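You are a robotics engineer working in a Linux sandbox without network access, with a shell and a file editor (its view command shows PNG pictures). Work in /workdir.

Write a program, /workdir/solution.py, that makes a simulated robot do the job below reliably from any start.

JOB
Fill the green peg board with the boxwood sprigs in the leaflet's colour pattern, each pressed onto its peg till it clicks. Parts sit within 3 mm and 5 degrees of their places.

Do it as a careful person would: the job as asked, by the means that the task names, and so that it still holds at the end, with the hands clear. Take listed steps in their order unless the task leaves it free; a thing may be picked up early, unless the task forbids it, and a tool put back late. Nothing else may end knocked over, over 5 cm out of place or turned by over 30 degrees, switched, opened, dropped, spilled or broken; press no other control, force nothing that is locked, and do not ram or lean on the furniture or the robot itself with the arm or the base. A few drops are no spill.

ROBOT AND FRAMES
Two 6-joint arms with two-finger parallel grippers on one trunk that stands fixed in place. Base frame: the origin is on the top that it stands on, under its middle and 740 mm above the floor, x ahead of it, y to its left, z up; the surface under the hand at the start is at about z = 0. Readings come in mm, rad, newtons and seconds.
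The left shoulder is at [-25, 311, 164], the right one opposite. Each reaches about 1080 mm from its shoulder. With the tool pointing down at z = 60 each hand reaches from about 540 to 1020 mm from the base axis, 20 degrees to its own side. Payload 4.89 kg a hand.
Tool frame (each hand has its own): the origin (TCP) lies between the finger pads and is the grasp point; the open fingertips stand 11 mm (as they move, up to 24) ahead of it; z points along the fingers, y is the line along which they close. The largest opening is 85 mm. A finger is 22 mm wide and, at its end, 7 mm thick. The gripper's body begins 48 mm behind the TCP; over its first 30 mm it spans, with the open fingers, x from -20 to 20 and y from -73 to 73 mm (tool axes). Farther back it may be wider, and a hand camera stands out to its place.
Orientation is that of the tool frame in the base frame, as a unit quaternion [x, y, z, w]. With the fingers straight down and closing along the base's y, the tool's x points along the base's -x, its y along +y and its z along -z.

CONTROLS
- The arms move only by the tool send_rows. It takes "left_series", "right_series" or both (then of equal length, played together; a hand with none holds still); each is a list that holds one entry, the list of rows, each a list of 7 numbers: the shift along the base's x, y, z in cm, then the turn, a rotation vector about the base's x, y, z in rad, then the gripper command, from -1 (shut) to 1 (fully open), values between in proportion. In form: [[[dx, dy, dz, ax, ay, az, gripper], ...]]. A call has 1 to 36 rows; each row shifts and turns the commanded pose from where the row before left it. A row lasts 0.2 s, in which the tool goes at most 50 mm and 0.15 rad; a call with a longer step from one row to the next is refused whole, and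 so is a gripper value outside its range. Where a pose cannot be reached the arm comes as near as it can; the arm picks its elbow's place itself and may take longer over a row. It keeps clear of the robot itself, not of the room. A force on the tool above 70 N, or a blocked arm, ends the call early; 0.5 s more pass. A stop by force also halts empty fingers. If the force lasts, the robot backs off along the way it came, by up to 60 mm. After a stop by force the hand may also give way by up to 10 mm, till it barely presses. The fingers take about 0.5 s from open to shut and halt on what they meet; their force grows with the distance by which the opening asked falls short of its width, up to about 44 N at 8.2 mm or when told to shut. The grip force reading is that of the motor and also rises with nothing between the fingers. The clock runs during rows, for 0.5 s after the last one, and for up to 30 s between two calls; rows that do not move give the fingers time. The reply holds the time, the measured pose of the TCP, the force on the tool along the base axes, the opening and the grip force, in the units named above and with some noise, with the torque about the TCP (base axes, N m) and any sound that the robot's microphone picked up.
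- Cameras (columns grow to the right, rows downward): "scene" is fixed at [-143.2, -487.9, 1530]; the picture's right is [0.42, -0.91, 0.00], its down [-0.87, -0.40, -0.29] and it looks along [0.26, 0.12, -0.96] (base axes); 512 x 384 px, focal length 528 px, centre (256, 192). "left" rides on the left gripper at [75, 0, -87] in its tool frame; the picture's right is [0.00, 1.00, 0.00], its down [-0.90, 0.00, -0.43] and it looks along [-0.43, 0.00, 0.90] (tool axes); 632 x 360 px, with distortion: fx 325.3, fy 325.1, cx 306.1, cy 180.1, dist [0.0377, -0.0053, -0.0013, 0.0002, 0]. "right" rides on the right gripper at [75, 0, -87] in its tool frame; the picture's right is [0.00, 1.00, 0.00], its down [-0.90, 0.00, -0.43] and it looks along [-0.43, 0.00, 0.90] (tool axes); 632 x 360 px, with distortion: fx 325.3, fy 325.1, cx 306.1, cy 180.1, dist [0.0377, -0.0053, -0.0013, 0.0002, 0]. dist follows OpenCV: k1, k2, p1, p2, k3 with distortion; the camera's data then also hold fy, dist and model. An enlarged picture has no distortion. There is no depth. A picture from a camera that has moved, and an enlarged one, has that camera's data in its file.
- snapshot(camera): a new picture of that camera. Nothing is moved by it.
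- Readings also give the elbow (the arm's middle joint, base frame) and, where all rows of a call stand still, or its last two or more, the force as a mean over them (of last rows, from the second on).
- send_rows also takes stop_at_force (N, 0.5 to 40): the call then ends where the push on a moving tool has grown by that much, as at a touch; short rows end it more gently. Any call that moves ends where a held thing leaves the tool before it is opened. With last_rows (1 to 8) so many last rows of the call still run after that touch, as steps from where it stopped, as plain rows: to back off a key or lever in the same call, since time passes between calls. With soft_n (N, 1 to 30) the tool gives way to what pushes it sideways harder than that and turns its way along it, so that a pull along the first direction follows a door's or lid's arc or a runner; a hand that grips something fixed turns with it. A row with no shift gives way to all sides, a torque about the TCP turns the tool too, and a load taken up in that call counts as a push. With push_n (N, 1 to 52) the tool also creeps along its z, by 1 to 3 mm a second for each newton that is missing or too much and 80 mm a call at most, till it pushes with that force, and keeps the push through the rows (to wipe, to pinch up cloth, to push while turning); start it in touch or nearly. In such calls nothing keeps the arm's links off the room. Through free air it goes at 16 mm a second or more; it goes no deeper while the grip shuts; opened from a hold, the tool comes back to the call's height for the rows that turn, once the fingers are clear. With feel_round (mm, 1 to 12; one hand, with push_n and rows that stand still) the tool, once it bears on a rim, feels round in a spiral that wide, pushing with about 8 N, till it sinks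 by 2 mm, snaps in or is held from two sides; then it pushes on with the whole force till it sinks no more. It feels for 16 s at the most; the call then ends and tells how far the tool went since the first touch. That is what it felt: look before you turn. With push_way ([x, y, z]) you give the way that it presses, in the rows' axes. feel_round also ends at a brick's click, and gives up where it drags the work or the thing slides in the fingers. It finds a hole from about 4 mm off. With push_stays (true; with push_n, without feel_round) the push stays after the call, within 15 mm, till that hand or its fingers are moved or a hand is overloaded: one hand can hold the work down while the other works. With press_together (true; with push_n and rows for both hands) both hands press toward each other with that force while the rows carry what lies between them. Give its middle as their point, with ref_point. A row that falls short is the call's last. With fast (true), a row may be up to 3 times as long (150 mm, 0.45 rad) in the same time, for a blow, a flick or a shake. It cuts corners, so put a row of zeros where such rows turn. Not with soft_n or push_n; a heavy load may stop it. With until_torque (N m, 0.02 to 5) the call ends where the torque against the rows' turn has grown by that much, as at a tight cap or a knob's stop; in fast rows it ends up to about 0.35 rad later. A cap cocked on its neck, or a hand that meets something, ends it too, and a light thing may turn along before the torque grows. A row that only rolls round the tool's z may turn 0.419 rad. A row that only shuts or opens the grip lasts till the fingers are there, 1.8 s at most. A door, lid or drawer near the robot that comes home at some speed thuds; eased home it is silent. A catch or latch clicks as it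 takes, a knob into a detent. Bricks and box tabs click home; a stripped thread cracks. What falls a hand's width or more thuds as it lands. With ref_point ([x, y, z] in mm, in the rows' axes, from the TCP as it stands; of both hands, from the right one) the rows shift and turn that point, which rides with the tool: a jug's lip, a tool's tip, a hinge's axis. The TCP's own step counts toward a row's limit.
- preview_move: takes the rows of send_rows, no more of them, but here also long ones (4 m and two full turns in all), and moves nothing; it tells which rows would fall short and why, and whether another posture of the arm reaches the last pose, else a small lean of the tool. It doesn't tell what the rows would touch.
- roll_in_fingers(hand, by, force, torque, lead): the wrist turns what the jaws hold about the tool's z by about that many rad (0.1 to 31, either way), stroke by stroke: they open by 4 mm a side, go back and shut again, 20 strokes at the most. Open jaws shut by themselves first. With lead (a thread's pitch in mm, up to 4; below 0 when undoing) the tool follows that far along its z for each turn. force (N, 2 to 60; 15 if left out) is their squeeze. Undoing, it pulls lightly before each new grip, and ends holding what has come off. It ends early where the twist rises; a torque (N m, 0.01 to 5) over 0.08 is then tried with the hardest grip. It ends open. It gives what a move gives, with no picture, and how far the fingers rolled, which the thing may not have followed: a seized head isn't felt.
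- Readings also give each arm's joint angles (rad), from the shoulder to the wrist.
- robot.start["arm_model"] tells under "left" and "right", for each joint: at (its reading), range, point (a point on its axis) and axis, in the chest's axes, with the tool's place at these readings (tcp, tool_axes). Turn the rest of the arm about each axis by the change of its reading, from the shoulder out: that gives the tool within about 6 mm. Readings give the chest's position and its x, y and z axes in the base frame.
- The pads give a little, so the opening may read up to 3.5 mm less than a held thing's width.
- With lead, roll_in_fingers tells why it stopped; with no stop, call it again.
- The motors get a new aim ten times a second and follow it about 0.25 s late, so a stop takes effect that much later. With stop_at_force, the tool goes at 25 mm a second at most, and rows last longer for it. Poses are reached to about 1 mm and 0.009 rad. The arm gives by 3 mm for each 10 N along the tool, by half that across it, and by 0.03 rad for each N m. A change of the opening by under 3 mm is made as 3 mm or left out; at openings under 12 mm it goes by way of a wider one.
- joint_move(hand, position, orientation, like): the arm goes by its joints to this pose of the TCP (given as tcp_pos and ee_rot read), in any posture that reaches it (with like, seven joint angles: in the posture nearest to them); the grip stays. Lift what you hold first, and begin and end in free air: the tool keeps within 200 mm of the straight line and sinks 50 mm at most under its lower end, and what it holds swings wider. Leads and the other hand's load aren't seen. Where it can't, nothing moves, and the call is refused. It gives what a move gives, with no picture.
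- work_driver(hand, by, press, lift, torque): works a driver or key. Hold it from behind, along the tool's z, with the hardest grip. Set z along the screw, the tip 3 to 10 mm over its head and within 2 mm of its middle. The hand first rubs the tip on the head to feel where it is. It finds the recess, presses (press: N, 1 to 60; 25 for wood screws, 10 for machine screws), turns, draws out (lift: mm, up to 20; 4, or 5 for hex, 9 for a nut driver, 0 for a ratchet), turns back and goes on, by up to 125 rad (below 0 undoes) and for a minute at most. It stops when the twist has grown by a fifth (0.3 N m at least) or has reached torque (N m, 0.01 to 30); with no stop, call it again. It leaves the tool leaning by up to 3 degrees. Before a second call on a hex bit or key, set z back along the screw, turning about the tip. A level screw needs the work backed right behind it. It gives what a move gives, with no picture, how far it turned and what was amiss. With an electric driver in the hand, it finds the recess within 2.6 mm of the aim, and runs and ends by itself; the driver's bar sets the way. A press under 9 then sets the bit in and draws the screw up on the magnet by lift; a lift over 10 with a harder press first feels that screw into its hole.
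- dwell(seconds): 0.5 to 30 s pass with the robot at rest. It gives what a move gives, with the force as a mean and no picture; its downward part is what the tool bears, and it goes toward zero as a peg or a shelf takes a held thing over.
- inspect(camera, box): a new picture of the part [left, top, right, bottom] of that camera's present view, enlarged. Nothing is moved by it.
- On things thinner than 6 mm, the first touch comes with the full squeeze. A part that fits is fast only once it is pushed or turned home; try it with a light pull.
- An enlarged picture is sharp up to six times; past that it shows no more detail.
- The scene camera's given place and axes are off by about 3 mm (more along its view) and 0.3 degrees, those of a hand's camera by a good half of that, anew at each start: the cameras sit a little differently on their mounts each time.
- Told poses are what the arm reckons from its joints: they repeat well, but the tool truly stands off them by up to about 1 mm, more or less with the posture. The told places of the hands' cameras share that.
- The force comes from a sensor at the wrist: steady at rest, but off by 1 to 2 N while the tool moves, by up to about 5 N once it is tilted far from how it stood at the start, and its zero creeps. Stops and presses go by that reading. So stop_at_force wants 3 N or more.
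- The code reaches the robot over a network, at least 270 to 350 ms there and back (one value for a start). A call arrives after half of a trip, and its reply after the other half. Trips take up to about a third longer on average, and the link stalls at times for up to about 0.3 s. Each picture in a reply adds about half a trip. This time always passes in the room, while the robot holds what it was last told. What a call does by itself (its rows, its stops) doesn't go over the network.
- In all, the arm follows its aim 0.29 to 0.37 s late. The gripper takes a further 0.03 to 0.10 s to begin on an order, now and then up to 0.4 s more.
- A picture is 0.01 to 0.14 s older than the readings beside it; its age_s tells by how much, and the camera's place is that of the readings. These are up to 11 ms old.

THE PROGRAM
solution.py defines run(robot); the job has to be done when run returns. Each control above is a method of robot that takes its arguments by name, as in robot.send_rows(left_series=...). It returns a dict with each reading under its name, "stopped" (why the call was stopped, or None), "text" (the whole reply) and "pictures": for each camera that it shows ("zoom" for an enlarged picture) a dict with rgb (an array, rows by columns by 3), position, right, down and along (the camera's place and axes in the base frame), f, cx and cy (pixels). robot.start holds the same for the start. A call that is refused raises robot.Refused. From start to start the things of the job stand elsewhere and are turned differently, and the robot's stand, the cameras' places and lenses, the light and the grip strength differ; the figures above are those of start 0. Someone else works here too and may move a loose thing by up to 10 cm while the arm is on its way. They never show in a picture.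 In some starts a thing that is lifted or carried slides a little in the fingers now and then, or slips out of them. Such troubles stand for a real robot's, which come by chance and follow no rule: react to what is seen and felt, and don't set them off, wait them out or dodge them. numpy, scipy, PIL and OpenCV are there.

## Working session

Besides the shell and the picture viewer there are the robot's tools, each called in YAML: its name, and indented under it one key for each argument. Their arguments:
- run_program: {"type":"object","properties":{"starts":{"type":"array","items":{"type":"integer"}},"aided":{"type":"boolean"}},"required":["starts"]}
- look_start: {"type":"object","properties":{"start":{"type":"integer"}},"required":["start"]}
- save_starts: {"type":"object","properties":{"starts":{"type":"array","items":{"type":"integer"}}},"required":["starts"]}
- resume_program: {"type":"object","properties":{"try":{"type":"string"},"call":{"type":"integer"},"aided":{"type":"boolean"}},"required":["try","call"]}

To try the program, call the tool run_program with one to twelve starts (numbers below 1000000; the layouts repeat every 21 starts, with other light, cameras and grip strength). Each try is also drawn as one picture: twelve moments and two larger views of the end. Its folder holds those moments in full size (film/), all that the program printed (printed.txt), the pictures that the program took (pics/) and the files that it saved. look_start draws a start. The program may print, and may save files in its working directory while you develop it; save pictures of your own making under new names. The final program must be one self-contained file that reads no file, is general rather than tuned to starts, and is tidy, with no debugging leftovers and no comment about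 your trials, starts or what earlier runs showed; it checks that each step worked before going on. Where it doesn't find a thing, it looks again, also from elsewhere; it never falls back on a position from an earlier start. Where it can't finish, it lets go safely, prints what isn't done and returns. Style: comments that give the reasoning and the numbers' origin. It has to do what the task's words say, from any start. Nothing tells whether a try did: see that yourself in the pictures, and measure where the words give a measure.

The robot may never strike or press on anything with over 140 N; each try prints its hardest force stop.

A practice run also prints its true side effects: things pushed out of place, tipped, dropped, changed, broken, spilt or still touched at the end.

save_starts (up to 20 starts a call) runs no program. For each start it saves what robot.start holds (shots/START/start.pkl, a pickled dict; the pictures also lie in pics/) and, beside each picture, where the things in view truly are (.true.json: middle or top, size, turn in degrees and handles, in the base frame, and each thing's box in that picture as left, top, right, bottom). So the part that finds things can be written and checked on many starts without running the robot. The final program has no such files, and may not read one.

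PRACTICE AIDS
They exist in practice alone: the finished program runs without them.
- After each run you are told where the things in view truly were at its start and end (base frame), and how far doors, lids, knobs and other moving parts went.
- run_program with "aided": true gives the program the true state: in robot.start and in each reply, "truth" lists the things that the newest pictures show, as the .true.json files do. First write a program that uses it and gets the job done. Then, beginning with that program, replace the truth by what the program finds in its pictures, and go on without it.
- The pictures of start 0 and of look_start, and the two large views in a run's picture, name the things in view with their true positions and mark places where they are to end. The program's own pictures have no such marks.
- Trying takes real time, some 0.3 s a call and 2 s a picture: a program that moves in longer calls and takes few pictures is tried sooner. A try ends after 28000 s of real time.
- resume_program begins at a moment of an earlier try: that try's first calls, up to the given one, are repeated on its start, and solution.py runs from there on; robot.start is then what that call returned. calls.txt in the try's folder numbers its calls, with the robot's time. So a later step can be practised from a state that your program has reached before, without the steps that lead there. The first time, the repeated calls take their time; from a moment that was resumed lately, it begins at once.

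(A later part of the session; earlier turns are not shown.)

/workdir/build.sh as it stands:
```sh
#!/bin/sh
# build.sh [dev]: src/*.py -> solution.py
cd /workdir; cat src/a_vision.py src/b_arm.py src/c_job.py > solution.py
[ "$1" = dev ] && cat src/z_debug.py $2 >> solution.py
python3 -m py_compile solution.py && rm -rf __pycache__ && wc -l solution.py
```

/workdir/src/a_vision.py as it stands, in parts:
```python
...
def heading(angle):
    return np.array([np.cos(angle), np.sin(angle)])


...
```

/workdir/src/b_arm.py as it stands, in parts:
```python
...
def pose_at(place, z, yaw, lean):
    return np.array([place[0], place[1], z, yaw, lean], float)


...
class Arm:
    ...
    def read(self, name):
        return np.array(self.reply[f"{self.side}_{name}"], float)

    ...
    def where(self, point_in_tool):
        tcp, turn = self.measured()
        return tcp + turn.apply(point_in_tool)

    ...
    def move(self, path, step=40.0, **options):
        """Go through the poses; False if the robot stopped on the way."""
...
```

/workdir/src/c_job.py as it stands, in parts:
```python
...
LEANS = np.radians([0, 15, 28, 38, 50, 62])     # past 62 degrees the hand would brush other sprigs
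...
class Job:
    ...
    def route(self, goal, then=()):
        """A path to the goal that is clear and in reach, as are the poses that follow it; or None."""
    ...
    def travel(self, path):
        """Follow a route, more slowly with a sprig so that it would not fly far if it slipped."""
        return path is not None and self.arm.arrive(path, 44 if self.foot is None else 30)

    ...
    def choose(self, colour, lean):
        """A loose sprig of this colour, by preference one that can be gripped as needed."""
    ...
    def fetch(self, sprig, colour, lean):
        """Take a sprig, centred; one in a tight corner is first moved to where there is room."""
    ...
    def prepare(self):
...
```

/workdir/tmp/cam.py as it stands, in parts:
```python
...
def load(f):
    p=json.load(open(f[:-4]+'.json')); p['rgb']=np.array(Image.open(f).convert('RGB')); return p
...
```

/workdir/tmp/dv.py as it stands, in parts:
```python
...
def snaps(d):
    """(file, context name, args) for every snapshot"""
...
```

```bash
cd /workdir; cat tmp/dv.py tmp/t9.py tmp/sum.py tmp/mm.py; ls runs data
```

```text
import sys,glob,pickle,time,re,json; sys.path[:0]=['/workdir/tmp','/workdir/src']
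from cam import load
from PIL import Image
import a_vision as A
from a_vision import *
np.set_printoptions(suppress=True,precision=2,linewidth=170)
DB=pickle.load(open('/workdir/data/truth.pkl','rb'))
def files(d): return sorted(glob.glob(d+'/*_right.png'),key=lambda f:int(f.split('/')[-1].split('_')[0]))[1:]
def ctx(d):
    t=[l for l in open(d+'/printed.txt') if l.startswith('< prepare')][0]
    n=[float(x) for x in re.findall(r'-?\d+\.\d*(?:e-?\d+)?',t.replace('float64',''))]
    return grey_gain(load(files(d)[0])),Board(np.array(n[:2]),n[2]),Leaflet(np.array(n[3:5]),n[5]),np.r_[n[6:9],np.radians(n[9:12])]
def snaps(d):
    """(file, context name, args) for every snapshot"""
    st=[];out=[];fs=files(d)
    for l in open(d+'/printed.txt'):
        t=l.strip()
        if t.startswith('> '): st.append(t[2:])
        elif t.startswith('< '): st.pop()
        elif t.endswith('snapshot'): out.append((fs[len(out)] if len(out)<len(fs) else None,st[-1] if st else '',t.split()[0]))
    return out
from dv import *
tiles=[]
for d in ('data/r17','data/r18_0','data/r18_5','data/r18_7'):
    g,B,L,m=ctx(d); done=set()
    for f,c,_ in snaps(d):
        if c.startswith('look_closely white'):
            p=np.array([float(x) for x in re.findall(r'-?\d+\.',c)[:2]]); k=tuple((p/30).round())
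            if k in done: continue
            done.add(k); v=View(load(f),g,m); rgb=v.sample(at_height(grid_round(p,50,1.),16)); t,r=leafiness(rgb,1.)
            sc=ring_mean(r,0,25)-ring_mean(r,30,38); i,j=np.unravel_index(sc[30:70,30:70].argmax(),(40,40)); i+=30;j+=30
            print(d,p,sc[i,j].round(2),np.array(tints(ring_mean(rgb,0,17)[i,j])),(ring_mean(rgb[...,1],0,7)/ring_mean(rgb[...,1],10,17))[i,j].round(2))
            tiles.append(np.vstack([np.clip(rgb*1.5,0,255),np.dstack([r*255]*3)]).astype(np.uint8))
Image.fromarray(np.hstack(tiles)).resize((len(tiles)*202,404)).save('tmp/a.png')
import sys,re,glob
# sum.py run-dirs... : one line per fill
for d in sys.argv[1:]:
    print('==',d); line=''; 
    for l in open(d+'/printed.txt'):
        t=l.strip()
        if t.startswith('< prepare'): print(re.sub(r'array|np.float64|place=|\s+',' ',t)[:260])
        elif t.startswith('> fill'): line=t[2:]+':'
        elif t.startswith('< look_closely'): line+=' L'+re.sub(r'\s+',' ',t[15:]).replace('True ','').split(' s=')[0]
        elif t.startswith('< take'): line+=' T'+(re.sub(r'\s+',' ',t[11:]).split(' pose')[0] if 'True' in t else 'fail')
        elif t.startswith('> put_down'): line+=' PUT'
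        elif t.startswith('> plant'): line+=' lean'+t.split()[-1]
        elif t.startswith('< sight_peg'): line+=' dev'+re.sub(r'\s+',' ',t.split('dev')[-1])
        elif t.startswith('> feel_for_peg'): p0=[float(x) for x in re.findall(r'-?[\d.]+',t)[:2]]; n=0
        elif t.startswith('< feel_for_peg'):
            p=re.findall(r'-?[\d.]+',t); line+=f' probes{n//2}'+(f'({float(p[0])-p0[0]:.1f},{float(p[1])-p0[1]:.1f})' if p else 'FAIL')
        elif t.startswith('< press_home'): line+=' home'+t[13:14]
        elif t.startswith('> ') and t.split()[1] in ('find_board_again','stand_up','check_board','tip_over','recover','sort_out'): line+=' '+t.split()[1].upper()
        elif t.startswith('< fill'): print(line); line=''
        elif t.startswith('#'):
            n=globals().get('n',0)+1
            if 'snap ' in t+' ' : line+=' snap@'+re.search(r'F \[.*?, .*?, (.*?)\]',t)[1]
            if 'STOP' in t: line+=' STOP'+t.split()[0]+':'+t.split('STOP')[1][:34]
            m=re.search(r' w [\d.]+ (\w.*?)(STOP|$)',t)
            if m and 'snap' not in m[1] and not m[1].startswith('STOP'): line+=' HEARD '+m[1]
        elif t.startswith('TILTED'): line+=' '+t.replace(' ','')
        elif t.startswith(('REAL','Not done','Stopped','Traceback','Note')) or 'Error' in t: print(line,t); line=''
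import sys, numpy as np
from PIL import Image
# mm.py out cols rot files...
out,cols,rot=sys.argv[1],int(sys.argv[2]),int(sys.argv[3])
ims=[Image.open(f).convert('RGB').rotate(rot) for f in sys.argv[4:]]
w=max(i.width for i in ims);h=max(i.height for i in ims)
M=Image.new('RGB',(w*cols,h*((len(ims)+cols-1)//cols)))
for k,i in enumerate(ims): M.paste(i,(w*(k%cols),h*(k//cols)))
M.save(out)
data:
cal2
r17
r18_0
r18_5
r18_7
s0
s1
s10
s2
s3
s4
s5
s6
s7
s8
s9
truth.pkl

runs:
002_start1
004_start0
005_start0
006_start0
007_start5
008_start0
008_start1
008_start10
008_start2
008_start3
008_start4
008_start5
008_start6
008_start7
008_start8
008_start9
009_start2
010_start2
011_start2
012_start2
013_start2
014_start2
015_start2
016_start5
017_start2
018_start0
018_start5
018_start7
```

```bash
cd /workdir && python3 tmp/t9.py; nproc; free -g | head -2
```

```text
data/r17 [372.  -2.] 0.9 [-0.04  0.17] 0.92
data/r17 [ 380. -260.] 0.98 [-0.    0.07] 0.86
data/r18_0 [192. -32.] 0.95 [0.01 0.04] 0.84
data/r18_0 [312.  52.] 0.94 [0.   0.05] 0.67
data/r18_5 [286. -50.] 0.97 [-0.    0.11] 0.92
data/r18_5 [ 380. -188.] 0.97 [0.01 0.11] 0.65
data/r18_7 [308. -16.] 0.95 [0.01 0.07] 0.64
data/r18_7 [308. -14.] 0.94 [0.01 0.07] 0.64
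2
               total        used        free      shared  buff/cache   available
Mem:               3           0           2           0           0           3
```

View /workdir/tmp/a.png

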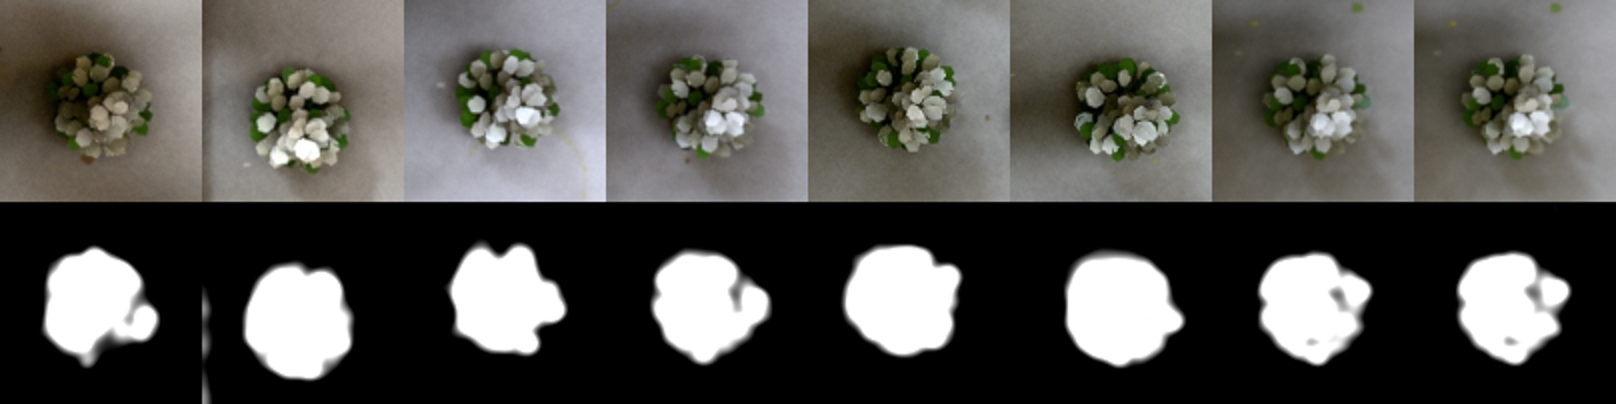

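```bash
cd /workdir && python3 - <<'E'
import pickle,collections,numpy as np
DB=pickle.load(open('data/truth.pkl','rb'))
print(type(DB),list(DB.keys())[:30])
k=list(DB.keys())[0]; print(DB[k] if len(str(DB[k]))<1500 else str(DB[k])[:1500])
E
cat tmp/t6.py; ls shots | head -30; ls data/s0
```

```text
<class 'dict'> [0, 1, 2, 3, 4, 5, 6, 7, 8, 9, 10, 11, 12, 13, 14, 15, 16, 17, 18, 19, 20]
[{'name': 'boxwood sprig', 'centre': [515.0, -553.0, 23.0], 'size': [50.0, 50.0, 46.0], 'yaw': -155.0, 'tilt': 0, 'foot_top_z': [0.0, 46.0]}, {'name': 'boxwood sprig', 'centre': [438.0, -662.0, 23.0], 'size': [50.0, 50.0, 46.0], 'yaw': 134.0, 'tilt': 0, 'foot_top_z': [0.0, 46.0]}, {'name': 'boxwood sprig', 'centre': [421.0, -29.0, 23.0], 'size': [50.0, 50.0, 46.0], 'yaw': -145.0, 'tilt': 0, 'foot_top_z': [0.0, 46.0]}, {'name': 'boxwood sprig', 'centre': [344.0, -530.0, 23.0], 'size': [50.0, 50.0, 46.0], 'yaw': 23.0, 'tilt': 0, 'foot_top_z': [0.0, 46.0]}, {'name': 'boxwood sprig', 'centre': [324.0, -613.0, 23.0], 'size': [50.0, 50.0, 46.0], 'yaw': -97.0, 'tilt': 0, 'foot_top_z': [0.0, 46.0]}, {'name': 'boxwood sprig', 'centre': [314.0, 53.0, 23.0], 'size': [50.0, 50.0, 46.0], 'yaw': -164.0, 'tilt': 0, 'foot_top_z': [0.0, 46.0]}, {'name': 'boxwood sprig', 'centre': [431.0, -546.0, 23.0], 'size': [50.0, 50.0, 46.0], 'yaw': -56.0, 'tilt': 0, 'foot_top_z': [0.0, 46.0]}, {'name': 'boxwood sprig', 'centre': [228.0, -661.0, 23.0], 'size': [50.0, 50.0, 46.0], 'yaw': 84.0, 'tilt': 0, 'foot_top_z': [0.0, 46.0]}, {'name': 'boxwood sprig', 'centre': [352.0, -722.0, 23.0], 'size': [50.0, 50.0, 46.0], 'yaw': -30.0, 'tilt': 0, 'foot_top_z': [0.0, 46.0]}, {'name': 'boxwood sprig', 'centre': [551.0, -633.0, 23.0], 'size': [50.0, 50.0, 46.0], 'yaw': 165.0, 'tilt': 0, 'foot_top_z': [0.0, 46.0]}, {'name': 'boxwood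 sprig', 'centre': [98.0, -727.0, 23.0], 'size': [50.0, 50.0, 46.0], 'yaw': 40.0, 't
import sys,glob,pickle,time; sys.path[:0]=['tmp','src']
from cam import load
from a_vision import *
np.set_printoptions(suppress=True,precision=2,linewidth=170)
DB=pickle.load(open('data/truth.pkl','rb')); E={}
for s in (0,2,3,4,5,6,7,9,10):
    fs=[f for f in sorted(glob.glob(f'data/s{s}/0*_right.png')) if '000_' not in f]
    g=grey_gain(load(fs[2])); vs=[View(load(f),g,np.zeros(6)) for f in fs]
    t=time.time(); L=find_leaflet(vs[5]); pat=''.join(c[0] for c in read_pattern(vs[5],L))
    B=find_board(vs[:5],L,(350,-350))
    print(s,L.place,np.degrees(L.yaw).round(1),pat,B.place,np.degrees(B.yaw).round(1),round(time.time()-t,1))
    T=np.array([t['centre'][:2] for t in DB[s] if t['name']=='boxwood sprig']); hit=np.zeros(len(T),int)
    for k,v in enumerate(vs[:5]):
        for p in find_sprigs(v,L,(350,-350),600,2.):
            d=np.linalg.norm(T-p.place,axis=1)
            if d.min()<15: hit[d.argmin()]+=1; E.setdefault(p.colour,[]).append([d.min(),p.score])
            else: print('   extra',k,p)
    print('   missed',T[hit==0],round(time.time()-t,1))
for c in E: print(c,len(E[c]),np.percentile(E[c],[0,5,50,95,100],axis=0).T)
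0
1
10
11
12
13
14
15
16
17
18
19
2
20
3
4
5
6
7
8
9
000_left.json
000_left.png
000_right.json
000_right.png
000_scene.json
000_scene.png
007_right.json
007_right.png
009_right.json
009_right.png
012_right.json
012_right.png
014_right.json
014_right.png
017_right.json
017_right.png
019_right.json
019_right.png
022_right.json
022_right.png
printed.txt
```

```bash
cd /workdir && cat > tmp/lay.py <<'E'
import pickle,numpy as np,cv2
DB=pickle.load(open('data/truth.pkl','rb'))
tiles=[]
for s in range(21):
    im=np.full((330,420,3),255,np.uint8)
    P=lambda x,y:(int((400-y)*0.3),int((900-x)*0.3+20))
    for t in DB[s]:
        c=t['centre'];sz=t['size'];a=np.radians(t['yaw'])
        if t['name']=='boxwood sprig': cv2.circle(im,P(*c[:2]),7,(0,150,0),-1)
        else:
            pts=np.array([P(c[0]+np.cos(a)*u*sz[0]/2-np.sin(a)*v*sz[1]/2,c[1]+np.sin(a)*u*sz[0]/2+np.cos(a)*v*sz[1]/2) for u,v in((1,1),(1,-1),(-1,-1),(-1,1))])
            cv2.polylines(im,[pts],True,(0,0,200),1)
    cv2.circle(im,P(60,-420),22,(200,0,0),1);cv2.circle(im,P(60,420),22,(200,0,0),1);cv2.circle(im,P(0,0),20,(0,0,0),1)
    cv2.putText(im,str(s),(5,20),0,0.7,(0,0,0),2); tiles.append(im)
    print(s,sum(t['name']=='boxwood sprig' for t in DB[s]),[(t['name'][:14],[int(v) for v in t['centre'][:2]]) for t in DB[s] if t['name']!='boxwood sprig'])
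tiles+=[tiles[0]*0]*3
cv2.imwrite('tmp/a.png',np.vstack([np.hstack(tiles[i:i+4]) for i in range(0,24,4)]))
E
python3 tmp/lay.py | cut -c1-330
```

```text
0 18 []
1 18 [('bottle holder', [344, 515]), ('coupling ring', [399, 285])]
2 18 []
3 16 []
4 17 []
5 18 [('coupling ring', [349, 335]), ('bottle holder', [294, 565])]
6 18 [('bottle holder', [344, 515]), ('piping nozzle', [244, 481]), ('coupling ring', [324, 285])]
7 18 [('boxwood leafle', [599, -170]), ('coupling ring', [399, 485]), ('coupling ring', [399, 413]), ('peg board', [324, -245])]
8 17 []
9 17 []
10 16 []
11 16 []
12 16 []
13 16 []
14 16 []
15 14 [('fabric paint j', [89, -990]), ('fabric paint j', [114, -1060])]
16 16 []
17 16 []
18 16 []
19 16 []
20 16 []
```

View /workdir/tmp/a.png

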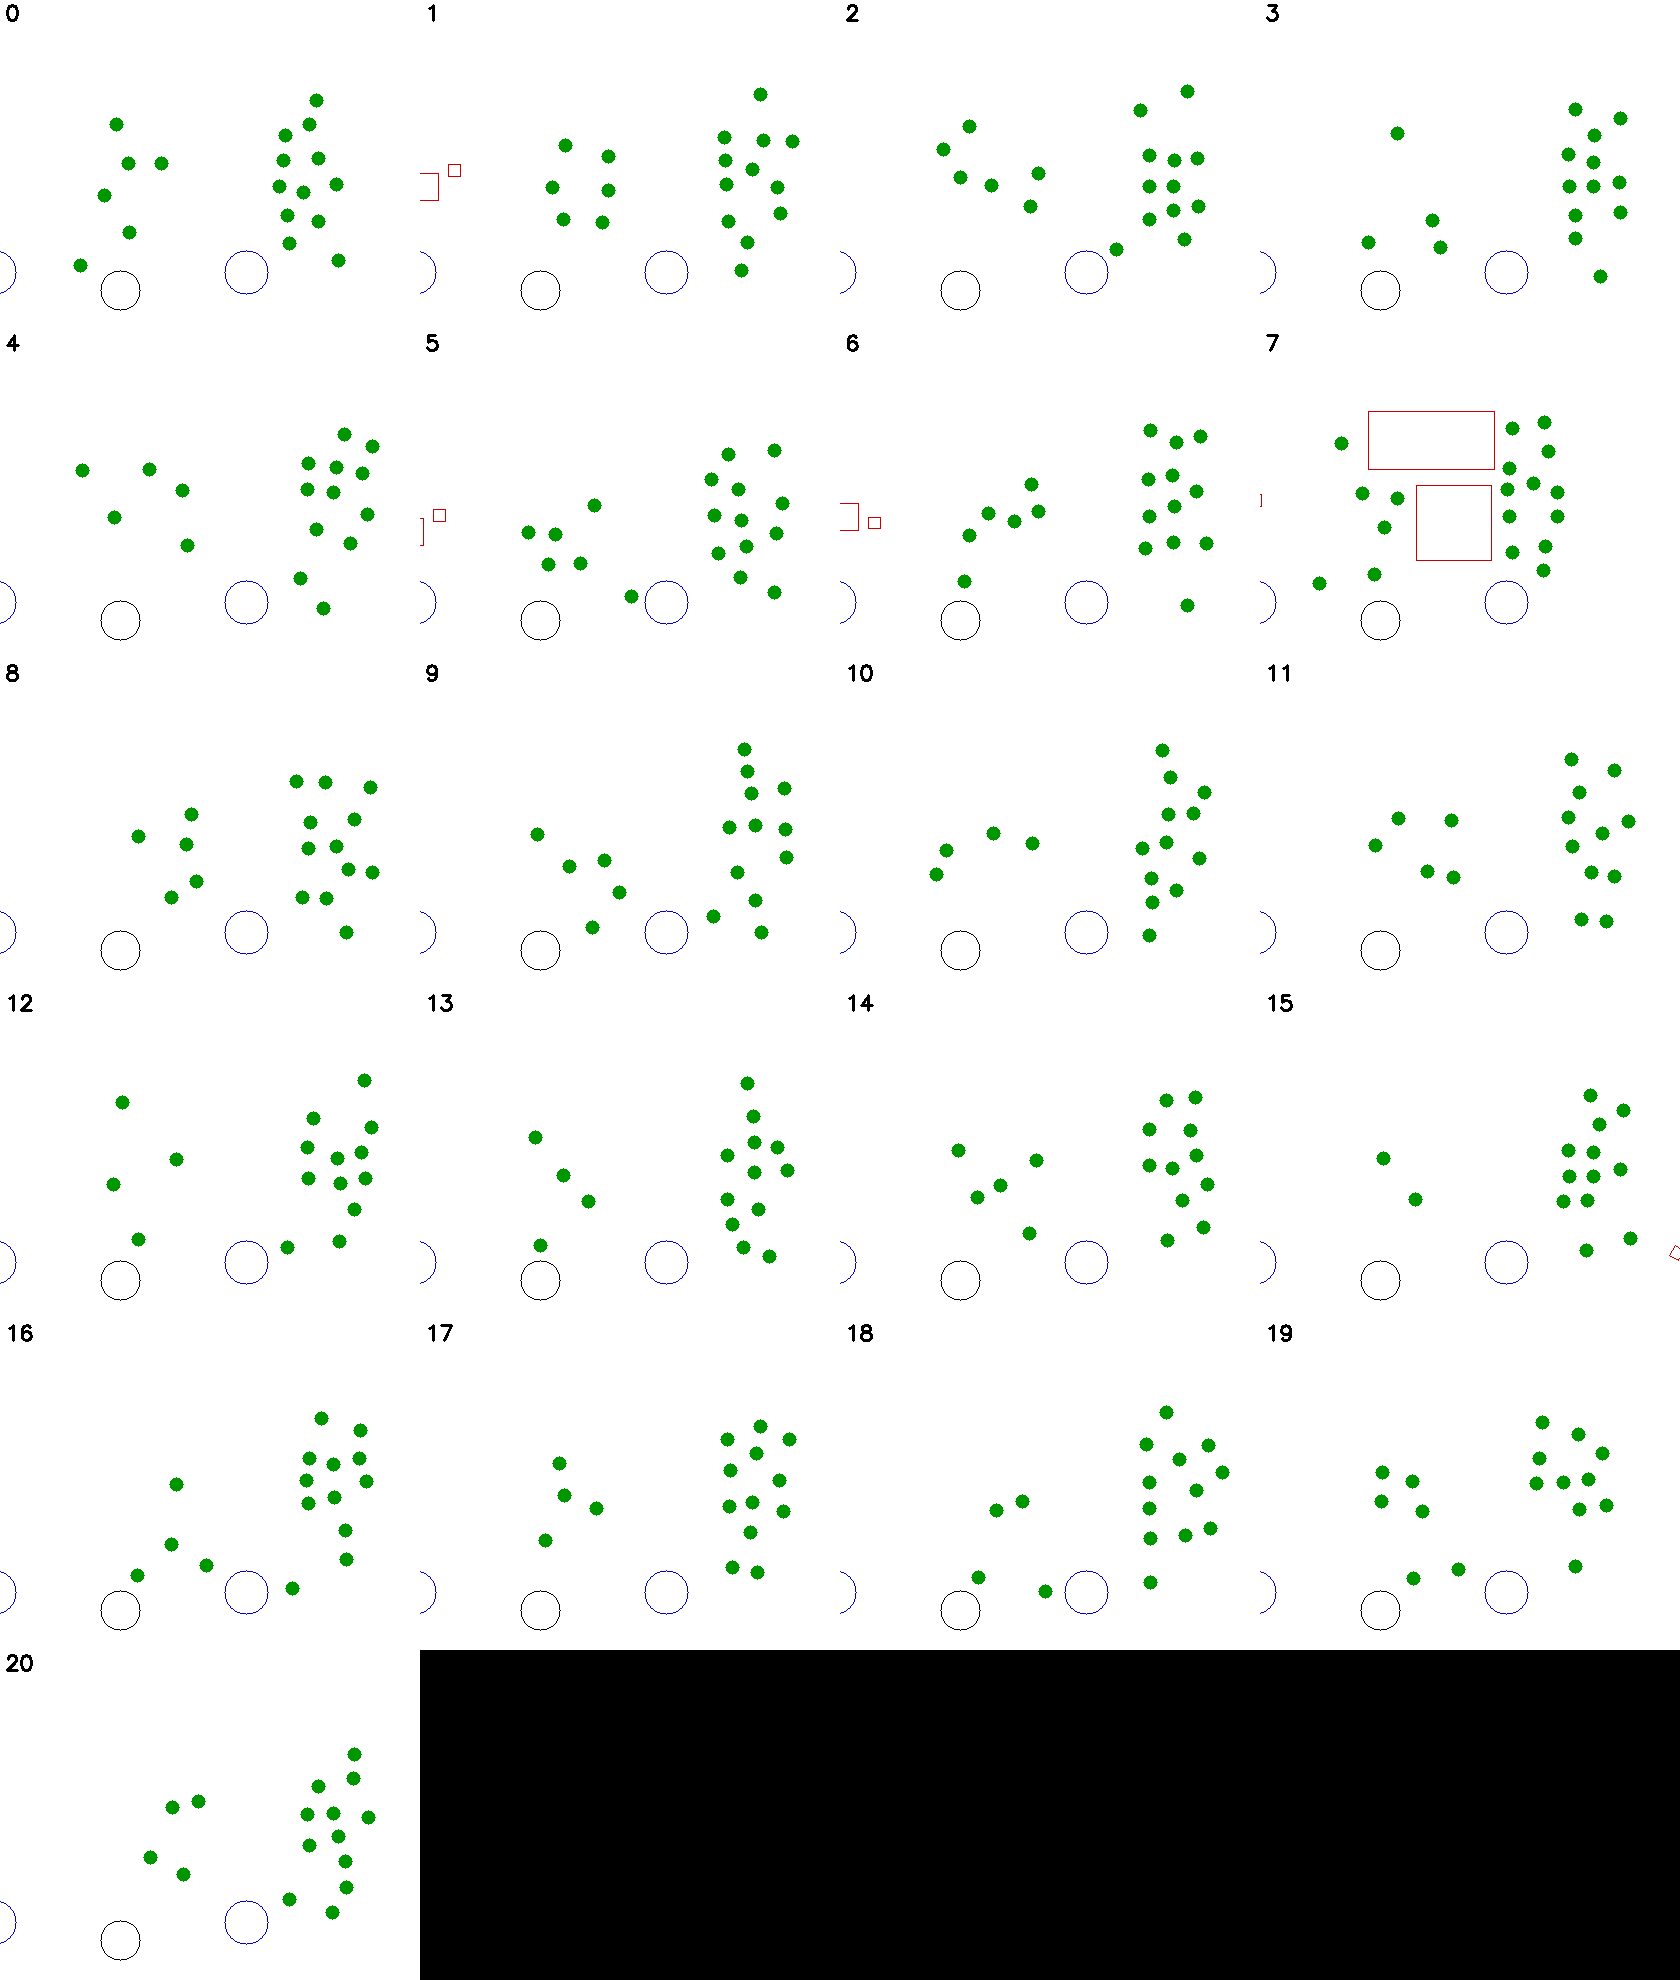

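```bash
cd /workdir && python3 tmp/sum.py runs/018_start5 | cut -c1-260; grep -n "plant.*1.08" data/r18_5/printed.txt | head -3; n=$(grep -n "plant.*1.08" data/r18_5/printed.txt | head -1 | cut -d: -f1); sed -n "$((n-3)),$((n+45))p" data/r18_5/printed.txt | cut -c1-200; ls runs/018_start5 runs/018_start5/film
```

```text
== runs/018_start5
< prepare None Board(  ([ 274.57, -394.98]), yaw= (0.0017186816941570922)) Leaflet(  ([ 464.16, -310.68]), yaw= (0.004330763149830514)) mount [-0.25 -0.29 -0.73] [-0.27 0.08 0.06] ggggywygyygywygggg n=17 [yellow[ 94. -782.] s=0.95 f=0, green[ 144. -670.] s=0.7
fill 12: Lwhite[284. -53.] T [-0.65 0. 0.39] lean0.49 dev [-0.46 -0.32] probes1(0.5,0.0) snap@11.3 homeT
fill 5: LFalse white[ 380. -188.] LFalse white[ 380. -186.] LFalse white[ 380. -188.] LFalse white[ 380. -188.] LFalse white[ 380. -188.] LFalse white[ 380. -188.] LFalse white[ 382. -186.] LFalse white[ 380. -188.] LFalse white[ 380. -188.] LFalse white[ 380.
fill 13: Lyellow[ 246. -686.] Tfail Tfail Lyellow[ 334. -671.] T [-0.26 -0. -0.19] lean0.26 dev [-0.93 0.16] probes1(-0.2,-0.1) snap@9.1 homeT
fill 11: Lyellow[ 94. -780.] T [-0.33 -0. -0.42] lean0.26 dev [-0.16 -1.02] probes1(0.0,-0.4) snap@17.0 homeT
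fill 9: Lyellow[ 567. -779.] T [ 0.74 -0. 0.3 ] lean0.00 dev [ 0.49 -0.27] probes1(2.1,0.1) snap@9.0 homeT
fill 8: Lyellow[ 555. -626.] T [ 0.01 -0. 0.1 ] lean0.00 dev [ 1.02 -0.52] probes1(0.8,-1.7) snap@7.0 homeT
fill 6: Lyellow[ 388. -810.] T [ 0.07 -0. 0.2 ] lean0.00 dev [0.99 0.12] probes1(-0.6,-0.9) snap@8.2 homeT
fill 4: LFalse yellow[ 246. -686.] Lyellow[ 280. -630.] T [-0.06 -0. 0.3 ] lean0.00 dev [ 1.36 -0.58] probes1(0.1,-0.4) snap@16.3 homeT
fill 16: Lgreen[ 222. -596.] T [0.28 0. 0.27] lean1.08 dev [ 1.38 -0.31] probes1(-2.5,0.6) homeF PUT STOP#748: stopped in row 17 (right hand): t Lgreen[ 271. -625.] T [ 0.23 0. -0.12] lean1.08 dev [-0.06 -0.04] PUT Lgreen[ 266. -622.] T [-0.37 0. 0.04] lean1.0
fill 15: Lgreen[ 265. -622.] T [ 0.26 0. -0.14] lean0.87 dev [ 0.47 -0.56] probes1(-0.2,0.5) snap@12.2 homeT
fill 17: Lgreen[ 192. -134.] T [ 0.2 0. -0.46] lean0.66 dev [-0.34 0.97] probes1(-1.0,0.3) snap@8.4 homeT
fill 14: Lgreen[ 350. -580.] T [ 0.2 0. -0.41] lean0.49 dev [ 0.81 -0.1 ] probes1(-1.0,0.4) snap@19.9 homeT
fill 10: Lgreen[293. 38.] T [-0.25 0. -0.2 ] lean0.00 dev [-0.52 0.68] probes7(-0.3,-2.0) snap@8.6 homeT
fill 7: Lgreen[ 468. -573.] T [-0.45 0. -0.3 ] lean0.00 dev [ 0.98 -1.37] probes1(-0.7,-0.2) snap@17.5 homeT
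fill 2: Lgreen[ 291. -789.] T [0.41 0. 0.6 ] lean0.00 dev [ 0.62 -0.73] probes1(-0.4,0.9) snap@16.9 homeT
fill 1: Lgreen[ 143. -669.] T [0.45 0. 0.6 ] lean0.00 dev [ 0.64 -1.07] probes1(-1.0,0.3) snap@8.3 homeT
fill 3: Lgreen[ 435. -664.] T [0.25 0. 1.1 ] lean0.00 dev [ 1.12 -0.14] probes1(-0.4,0.6) snap@8.5 homeT
fill 0: Lgreen[188. -28.] T [0.32 0. 1. ] lean0.00 dev [ 0.95 -0.55] probes1(-0.0,-0.1) snap@7.7 homeT
 Not done: 2 pegs have no sprig.
 REAL 2132 cpu 53
1260:   > plant 16 1.08
1330:   > plant 16 1.08
1382:   > plant 16 1.08
           TRUE [222.0, -595.0, 23.0] tilt 0 yaw -178.0
      < take True [0.28 0.   0.27] pose [ 222.   -596.      0.     -0.65    1.08]
   < fetch True 
   > plant 16 1.08
      > sight_peg 16 1.08
         #731 t=1132.3 n=14 [282.0, -408.5, 143.7] F [0.4, -0.2, 0.4] T [0.1, -0.03, -0.01] w 17.2  
           TRUE [284.0, -408.0, 108.0] tilt 34 yaw -127.0
         #732 snapshot
           TRUE [284.0, -408.0, 108.0] tilt 34 yaw -127.0
      < sight_peg [ 181.6  -424.15] dev [ 1.38 -0.31]
      #734 t=1135.9 n=9 [204.0, -421.6, 96.6] F [14.0, -0.5, 10.1] T [0.16, 0.14, -0.03] w 16.8  
        TRUE [181.0, -425.0, 69.0] tilt 20 yaw -132.0
      #735 t=1137.2 n=2 [202.4, -421.2, 95.5] F [22.6, -0.1, 11.5] T [0.13, 0.01, -0.03] w 16.8  
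        TRUE [180.0, -425.0, 67.0] tilt 21 yaw -132.0
      #736 t=1138.6 n=2 [200.5, -421.8, 94.2] F [25.3, 0.9, 12.3] T [0.19, -0.08, 0.0] w 17.5  
        TRUE [179.0, -425.0, 67.0] tilt 21 yaw -132.0
      > feel_for_peg [ 181.6  -424.15] 0.14 1.08
         #737 t=1141.0 n=7 [202.2, -422.1, 85.4] F [29.9, -0.9, 15.6] T [0.24, -0.15, 0.02] w 17.5  
           TRUE [180.0, -425.0, 61.0] tilt 35 yaw -130.0
         #738 t=1143.8 n=9 [198.0, -422.3, 75.3] F [24.7, -2.7, 7.7] T [0.22, -0.19, -0.01] w 20.5  
           TRUE [173.0, -426.0, 53.0] tilt 56 yaw -120.0
      < feel_for_peg [ 179.11 -423.55   22.5     0.14    1.08] 
      > press_home [ 179.11 -423.55   22.5     0.14    1.08]
         #739 t=1145.9 n=6 [199.6, -421.7, 68.6] F [31.3, -0.8, 16.8] T [0.19, 0.05, 0.01] w 22.0  
           TRUE [173.0, -426.0, 48.0] tilt 67 yaw -109.0
         #740 t=1147.5 n=3 [199.8, -421.7, 65.8] F [30.5, -2.8, 18.6] T [0.19, -0.02, -0.02] w 22.0  
           TRUE [173.0, -426.0, 46.0] tilt 73 yaw -102.0
         #741 t=1149.0 n=3 [200.0, -421.7, 65.6] F [29.8, -2.6, 31.7] T [0.35, -0.12, -0.04] w 22.0  
           TRUE [173.0, -426.0, 46.0] tilt 74 yaw -101.0
         #742 t=1150.6 n=3 [200.1, -421.7, 65.5] F [27.3, -4.1, 42.4] T [0.57, -0.09, -0.01] w 22.0  
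           TRUE [173.0, -426.0, 46.0] tilt 74 yaw -101.0
         #743 t=1152.2 n=3 [200.3, -421.7, 65.4] F [26.8, -3.3, 57.7] T [0.67, -0.27, 0.11] w 22.0  
           TRUE [173.0, -426.0, 46.0] tilt 74 yaw -101.0
         #744 t=1154.8 n=8 [202.1, -421.6, 73.8] F [34.8, -1.3, 9.2] T [0.1, -0.35, 0.12] w 18.8  
           TRUE [179.0, -425.0, 50.0] tilt 57 yaw -118.0
      < press_home False 
   < plant False 
   > put_down green 1.08 1.08
      #746 t=1158.5 n=12 [267.2, -630.4, 125.1] F [0.7, 0.3, -0.3] T [0.07, 0.02, 0.07] w 17.2  
        TRUE [261.0, -625.0, 94.0] tilt 4 yaw 176.0
      #747 t=1159.9 n=2 [274.7, -629.4, 128.5] F [0.7, -0.2, -0.4] T [0.12, 0.03, 0.02] w 17.2  
        TRUE [269.0, -624.0, 98.0] tilt 4 yaw 176.0
      #748 t=1164.3 n=17 [274.7, -629.7, 54.7] F [0.8, -0.4, 0.1] T [0.1, -0.02, 0.01] w 17.2  STOP stopped in row 17 (right hand): the force on the tool changed by as much as was asked; the commanded
        TRUE [269.0, -624.0, 24.0] tilt 4 yaw 176.0
      #749 t=1165.9 n=2 [274.7, -629.8, 54.6] F [1.0, -0.5, 0.1] T [0.1, 0.0, 0.02] w 38.0  
        TRUE [270.0, -625.0, 23.0] tilt 0 yaw 177.0
      #750 t=1167.7 n=4 [274.9, -629.8, 138.1] F [1.2, -0.2, -0.8] T [0.16, 0.12, 0.05] w 38.0  
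        TRUE [270.0, -625.0, 23.0] tilt 0 yaw 177.0
   < put_down green[ 260. -620.] s=1.00 f=0 
runs/018_start5:
calls.txt
film
film.png
pics
printed.txt
solution.py

runs/018_start5/film:
00_0s.png
01_59s.png
02_114s.png
03_187s.png
04_294s.png
05_458s.png
06_739s.png
07_912s.png
08_1121s.png
09_1385s.png
10_1706s.png
11_2030s.png
```

```bash
cd /workdir && cat > tmp/t10.py <<'E'
from dv import *
for f,c,n in snaps('data/r18_5'):
    if c.startswith('sight_peg 16') or c.startswith('sight_peg 15') or c.startswith('set_up'): print(f,c,n)
E
python3 tmp/t10.py | head -12; ls runs/018_start5/pics | head -5; python3 - <<'E'
import pickle
s=pickle.load(open('/workdir/shots/5/start.pkl','rb'))
print(s.keys()); print(s['arm_model']['right'])
E
```

```text
data/r18_5/034_right.png set_up [View, View, View, View, View, View] #28
data/r18_5/037_right.png set_up [View, View, View, View, View, View] #31
data/r18_5/041_right.png set_up [View, View, View, View, View, View] #34
data/r18_5/044_right.png set_up [View, View, View, View, View, View] #37
data/r18_5/048_right.png set_up [View, View, View, View, View, View] #40
data/r18_5/789_right.png sight_peg 16 1.08 #732
data/r18_5/821_right.png sight_peg 16 1.08 #763
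data/r18_5/844_right.png sight_peg 16 1.08 #786
data/r18_5/868_right.png sight_peg 16 1.08 #809
data/r18_5/892_right.png sight_peg 16 1.08 #832
data/r18_5/915_right.png sight_peg 16 1.08 #855
data/r18_5/939_right.png sight_peg 16 1.08 #878
000_left.json
000_left.png
000_right.json
000_right.png
000_scene.json
dict_keys(['stopped', 'text', 'time_s', 'left_tcp_pos', 'left_ee_rot', 'left_wrist_force', 'left_torque', 'left_grip_width', 'left_finger_force', 'left_joint angles', 'left_elbow', 'right_tcp_pos', 'right_ee_rot', 'right_wrist_force', 'right_torque', 'right_grip_width', 'right_finger_force', 'right_joint angles', 'right_elbow', 'chest position', 'chest axes', 'head pan, tilt', 'pictures', 'arm_model'])
{'at': [-1.54252, 0.01606, 0.0, 1.68354, 1.69978, 1.57115, -1.5413], 'range': [[-2.96706, 2.96706], [-1.65806, 1.95477], [0.0, 0.0], [0.03491, 2.86234], [-1.15192, 4.76475], [-2.96706, 2.96706], [-3.05433, 3.05433]], 'point': [[60.0, -420.0, 0.0], [197.9, -416.1, 0.0], [197.9, -416.1, 0.0], [67.2, -426.6, 425.0], [78.2, -815.2, 374.7], [205.1, -811.6, 374.7], [207.9, -911.6, 274.7]], 'axis': [[0.0, 0.0, 1.0], [0.9996, 0.0283, 0.0], [0.0, 0.0, 0.0], [0.9996, 0.0283, 0.0], [-0.9996, -0.0283, 0.0], [-0.0283, 0.9996, -0.0002], [-0.0004, -0.0002, -1.0]], 'slides': [False, False, False, False, False, False, False], 'tcp': [207.9, -911.7, 132.6], 'tool_axes': [[-1.0, 0.0012, 0.0004], [0.0012, 1.0, -0.0002], [-0.0004, -0.0002, -1.0]]}
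```

View /workdir/runs/018_start5/film/11_2030s.png

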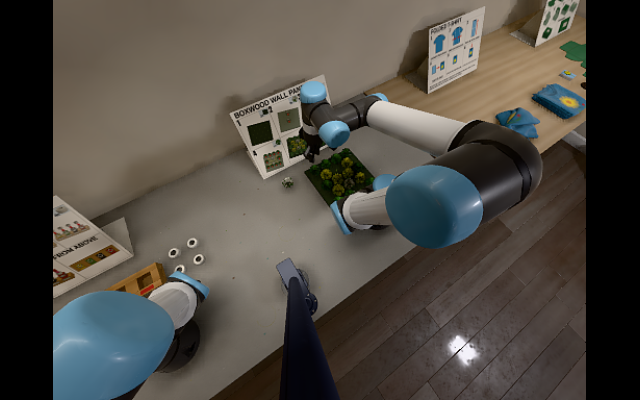

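```bash
cd /workdir && python3 tmp/mm.py tmp/a.png 2 180 data/r18_5/789_right.png data/r18_5/034_right.png data/r18_5/037_right.png data/r18_5/048_right.png data/r18_5/044_right.png data/r18_5/041_right.png
```

```text
(no output)
```

View /workdir/tmp/a.png

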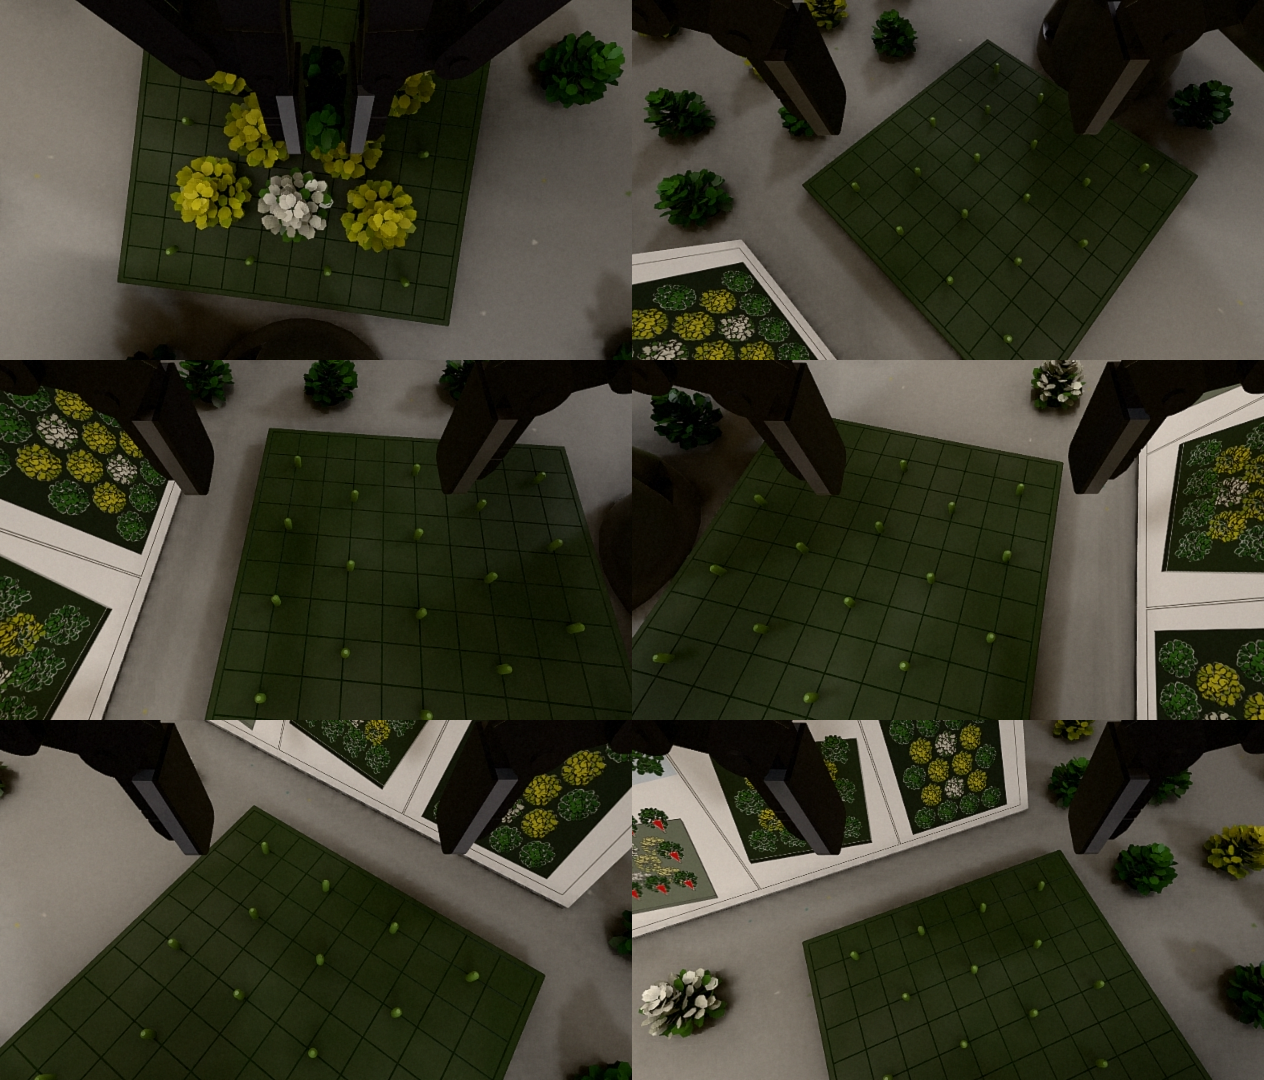

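```bash
cd /workdir && cat > tmp/x1.py <<'E'
def _work(self):
    self.prepare()
    lean=LEANS[-1]
    s=self.choose('green',lean); print(self.fetch(s,'green',lean)); arm=self.arm
    for z,b in ((75,0),(50,0),(33,0),(110,0),(75,-40),(75,40),(50,-20)):
        b=np.radians(b)
        P=lambda r:pose_at(arm.base+r*heading(b),z,b+np.radians(10),lean)
        print('PROBE',z,np.degrees(b),self.travel(self.route(P(145))))
        for r in range(133,110,-3):
            arm.move([P(r)],step=3)
            f=arm.read('wrist_force'); print('  R',r,f,arm.where(self.foot))
            if np.linalg.norm(f)>5: break
        arm.move([P(145)],step=10)
Job.work=_work
E
./build.sh dev tmp/x1.py
```

```text
1072 solution.py
```

run_program:
  starts: [5]
  aided: true

```text
start 5: the program ran to its end; ended at 196 s after 119 calls; force stops 0; side effects: bx sprig15 is still touched; picture: runs/019_start5/film.png
truly, at the start (base frame, mm): boxwood sprig middle [467.0, -572.0, 23.0], turned -174.0 degrees; boxwood sprig middle [434.0, -663.0, 23.0], turned -167.0 degrees; boxwood sprig middle [80.0, -306.0, 23.0], turned -87.0 degrees; boxwood sprig middle [350.0, -580.0, 23.0], turned 0.0 degrees; boxwood sprig middle [246.0, -688.0, 23.0], turned -23.0 degrees; boxwood sprig middle [383.0, -181.0, 23.0], turned -70.0 degrees; boxwood sprig middle [333.0, -671.0, 23.0], turned 74.0 degrees; boxwood sprig middle [290.0, -789.0, 23.0], turned 11.0 degrees; boxwood sprig middle [553.0, -627.0, 23.0], turned 134.0 degrees; boxwood sprig middle [566.0, -780.0, 23.0], turned -2.0 degrees; boxwood sprig middle [143.0, -669.0, 23.0], turned -155.0 degrees; boxwood sprig middle [93.0, -781.0, 23.0], turned 101.0 degrees; boxwood sprig middle [284.0, -51.0, 23.0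], turned -26.0 degrees; boxwood sprig middle [387.0, -809.0, 23.0], turned -4.0 degrees; boxwood sprig middle [221.0, -596.0, 23.0], turned -178.0 degrees; boxwood sprig middle [186.0, -29.0, 23.0], turned -70.0 degrees
truly, at the end (base frame, mm): boxwood sprig middle [80.0, -306.0, 23.0], turned -87.0 degrees; boxwood sprig middle [246.0, -688.0, 23.0], turned -23.0 degrees; boxwood sprig middle [383.0, -181.0, 23.0], turned -70.0 degrees; boxwood sprig middle [333.0, -671.0, 23.0], turned 74.0 degrees; boxwood sprig middle [290.0, -789.0, 23.0], turned 11.0 degrees; boxwood sprig middle [143.0, -669.0, 23.0], turned -155.0 degrees; boxwood sprig middle [93.0, -781.0, 23.0], turned 101.0 degrees; boxwood sprig middle [284.0, -51.0, 23.0], turned -26.0 degrees; boxwood sprig middle [387.0, -809.0, 23.0], turned -4.0 degrees; boxwood sprig middle [197.0, -469.0, 73.0], turned -151.0 degrees; boxwood sprig middle [186.0, -29.0, 23.0], turned -70.0 degrees; boxwood sprig middle [190.0, -134.0, 23.0], turned 115.0 degrees; boxwood sprig middle [292.0, 38.0, 23.0], turned 23.0 degrees; peg board middle [274.0, -395.0, 14.0], turned -90.0 degrees; boxwood leaflet middle [559.0, -310.0, 133.0], turned -90.0 degrees; coupling ring middle [349.0, 335.0, 9.0], turned 90.0 degrees
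```

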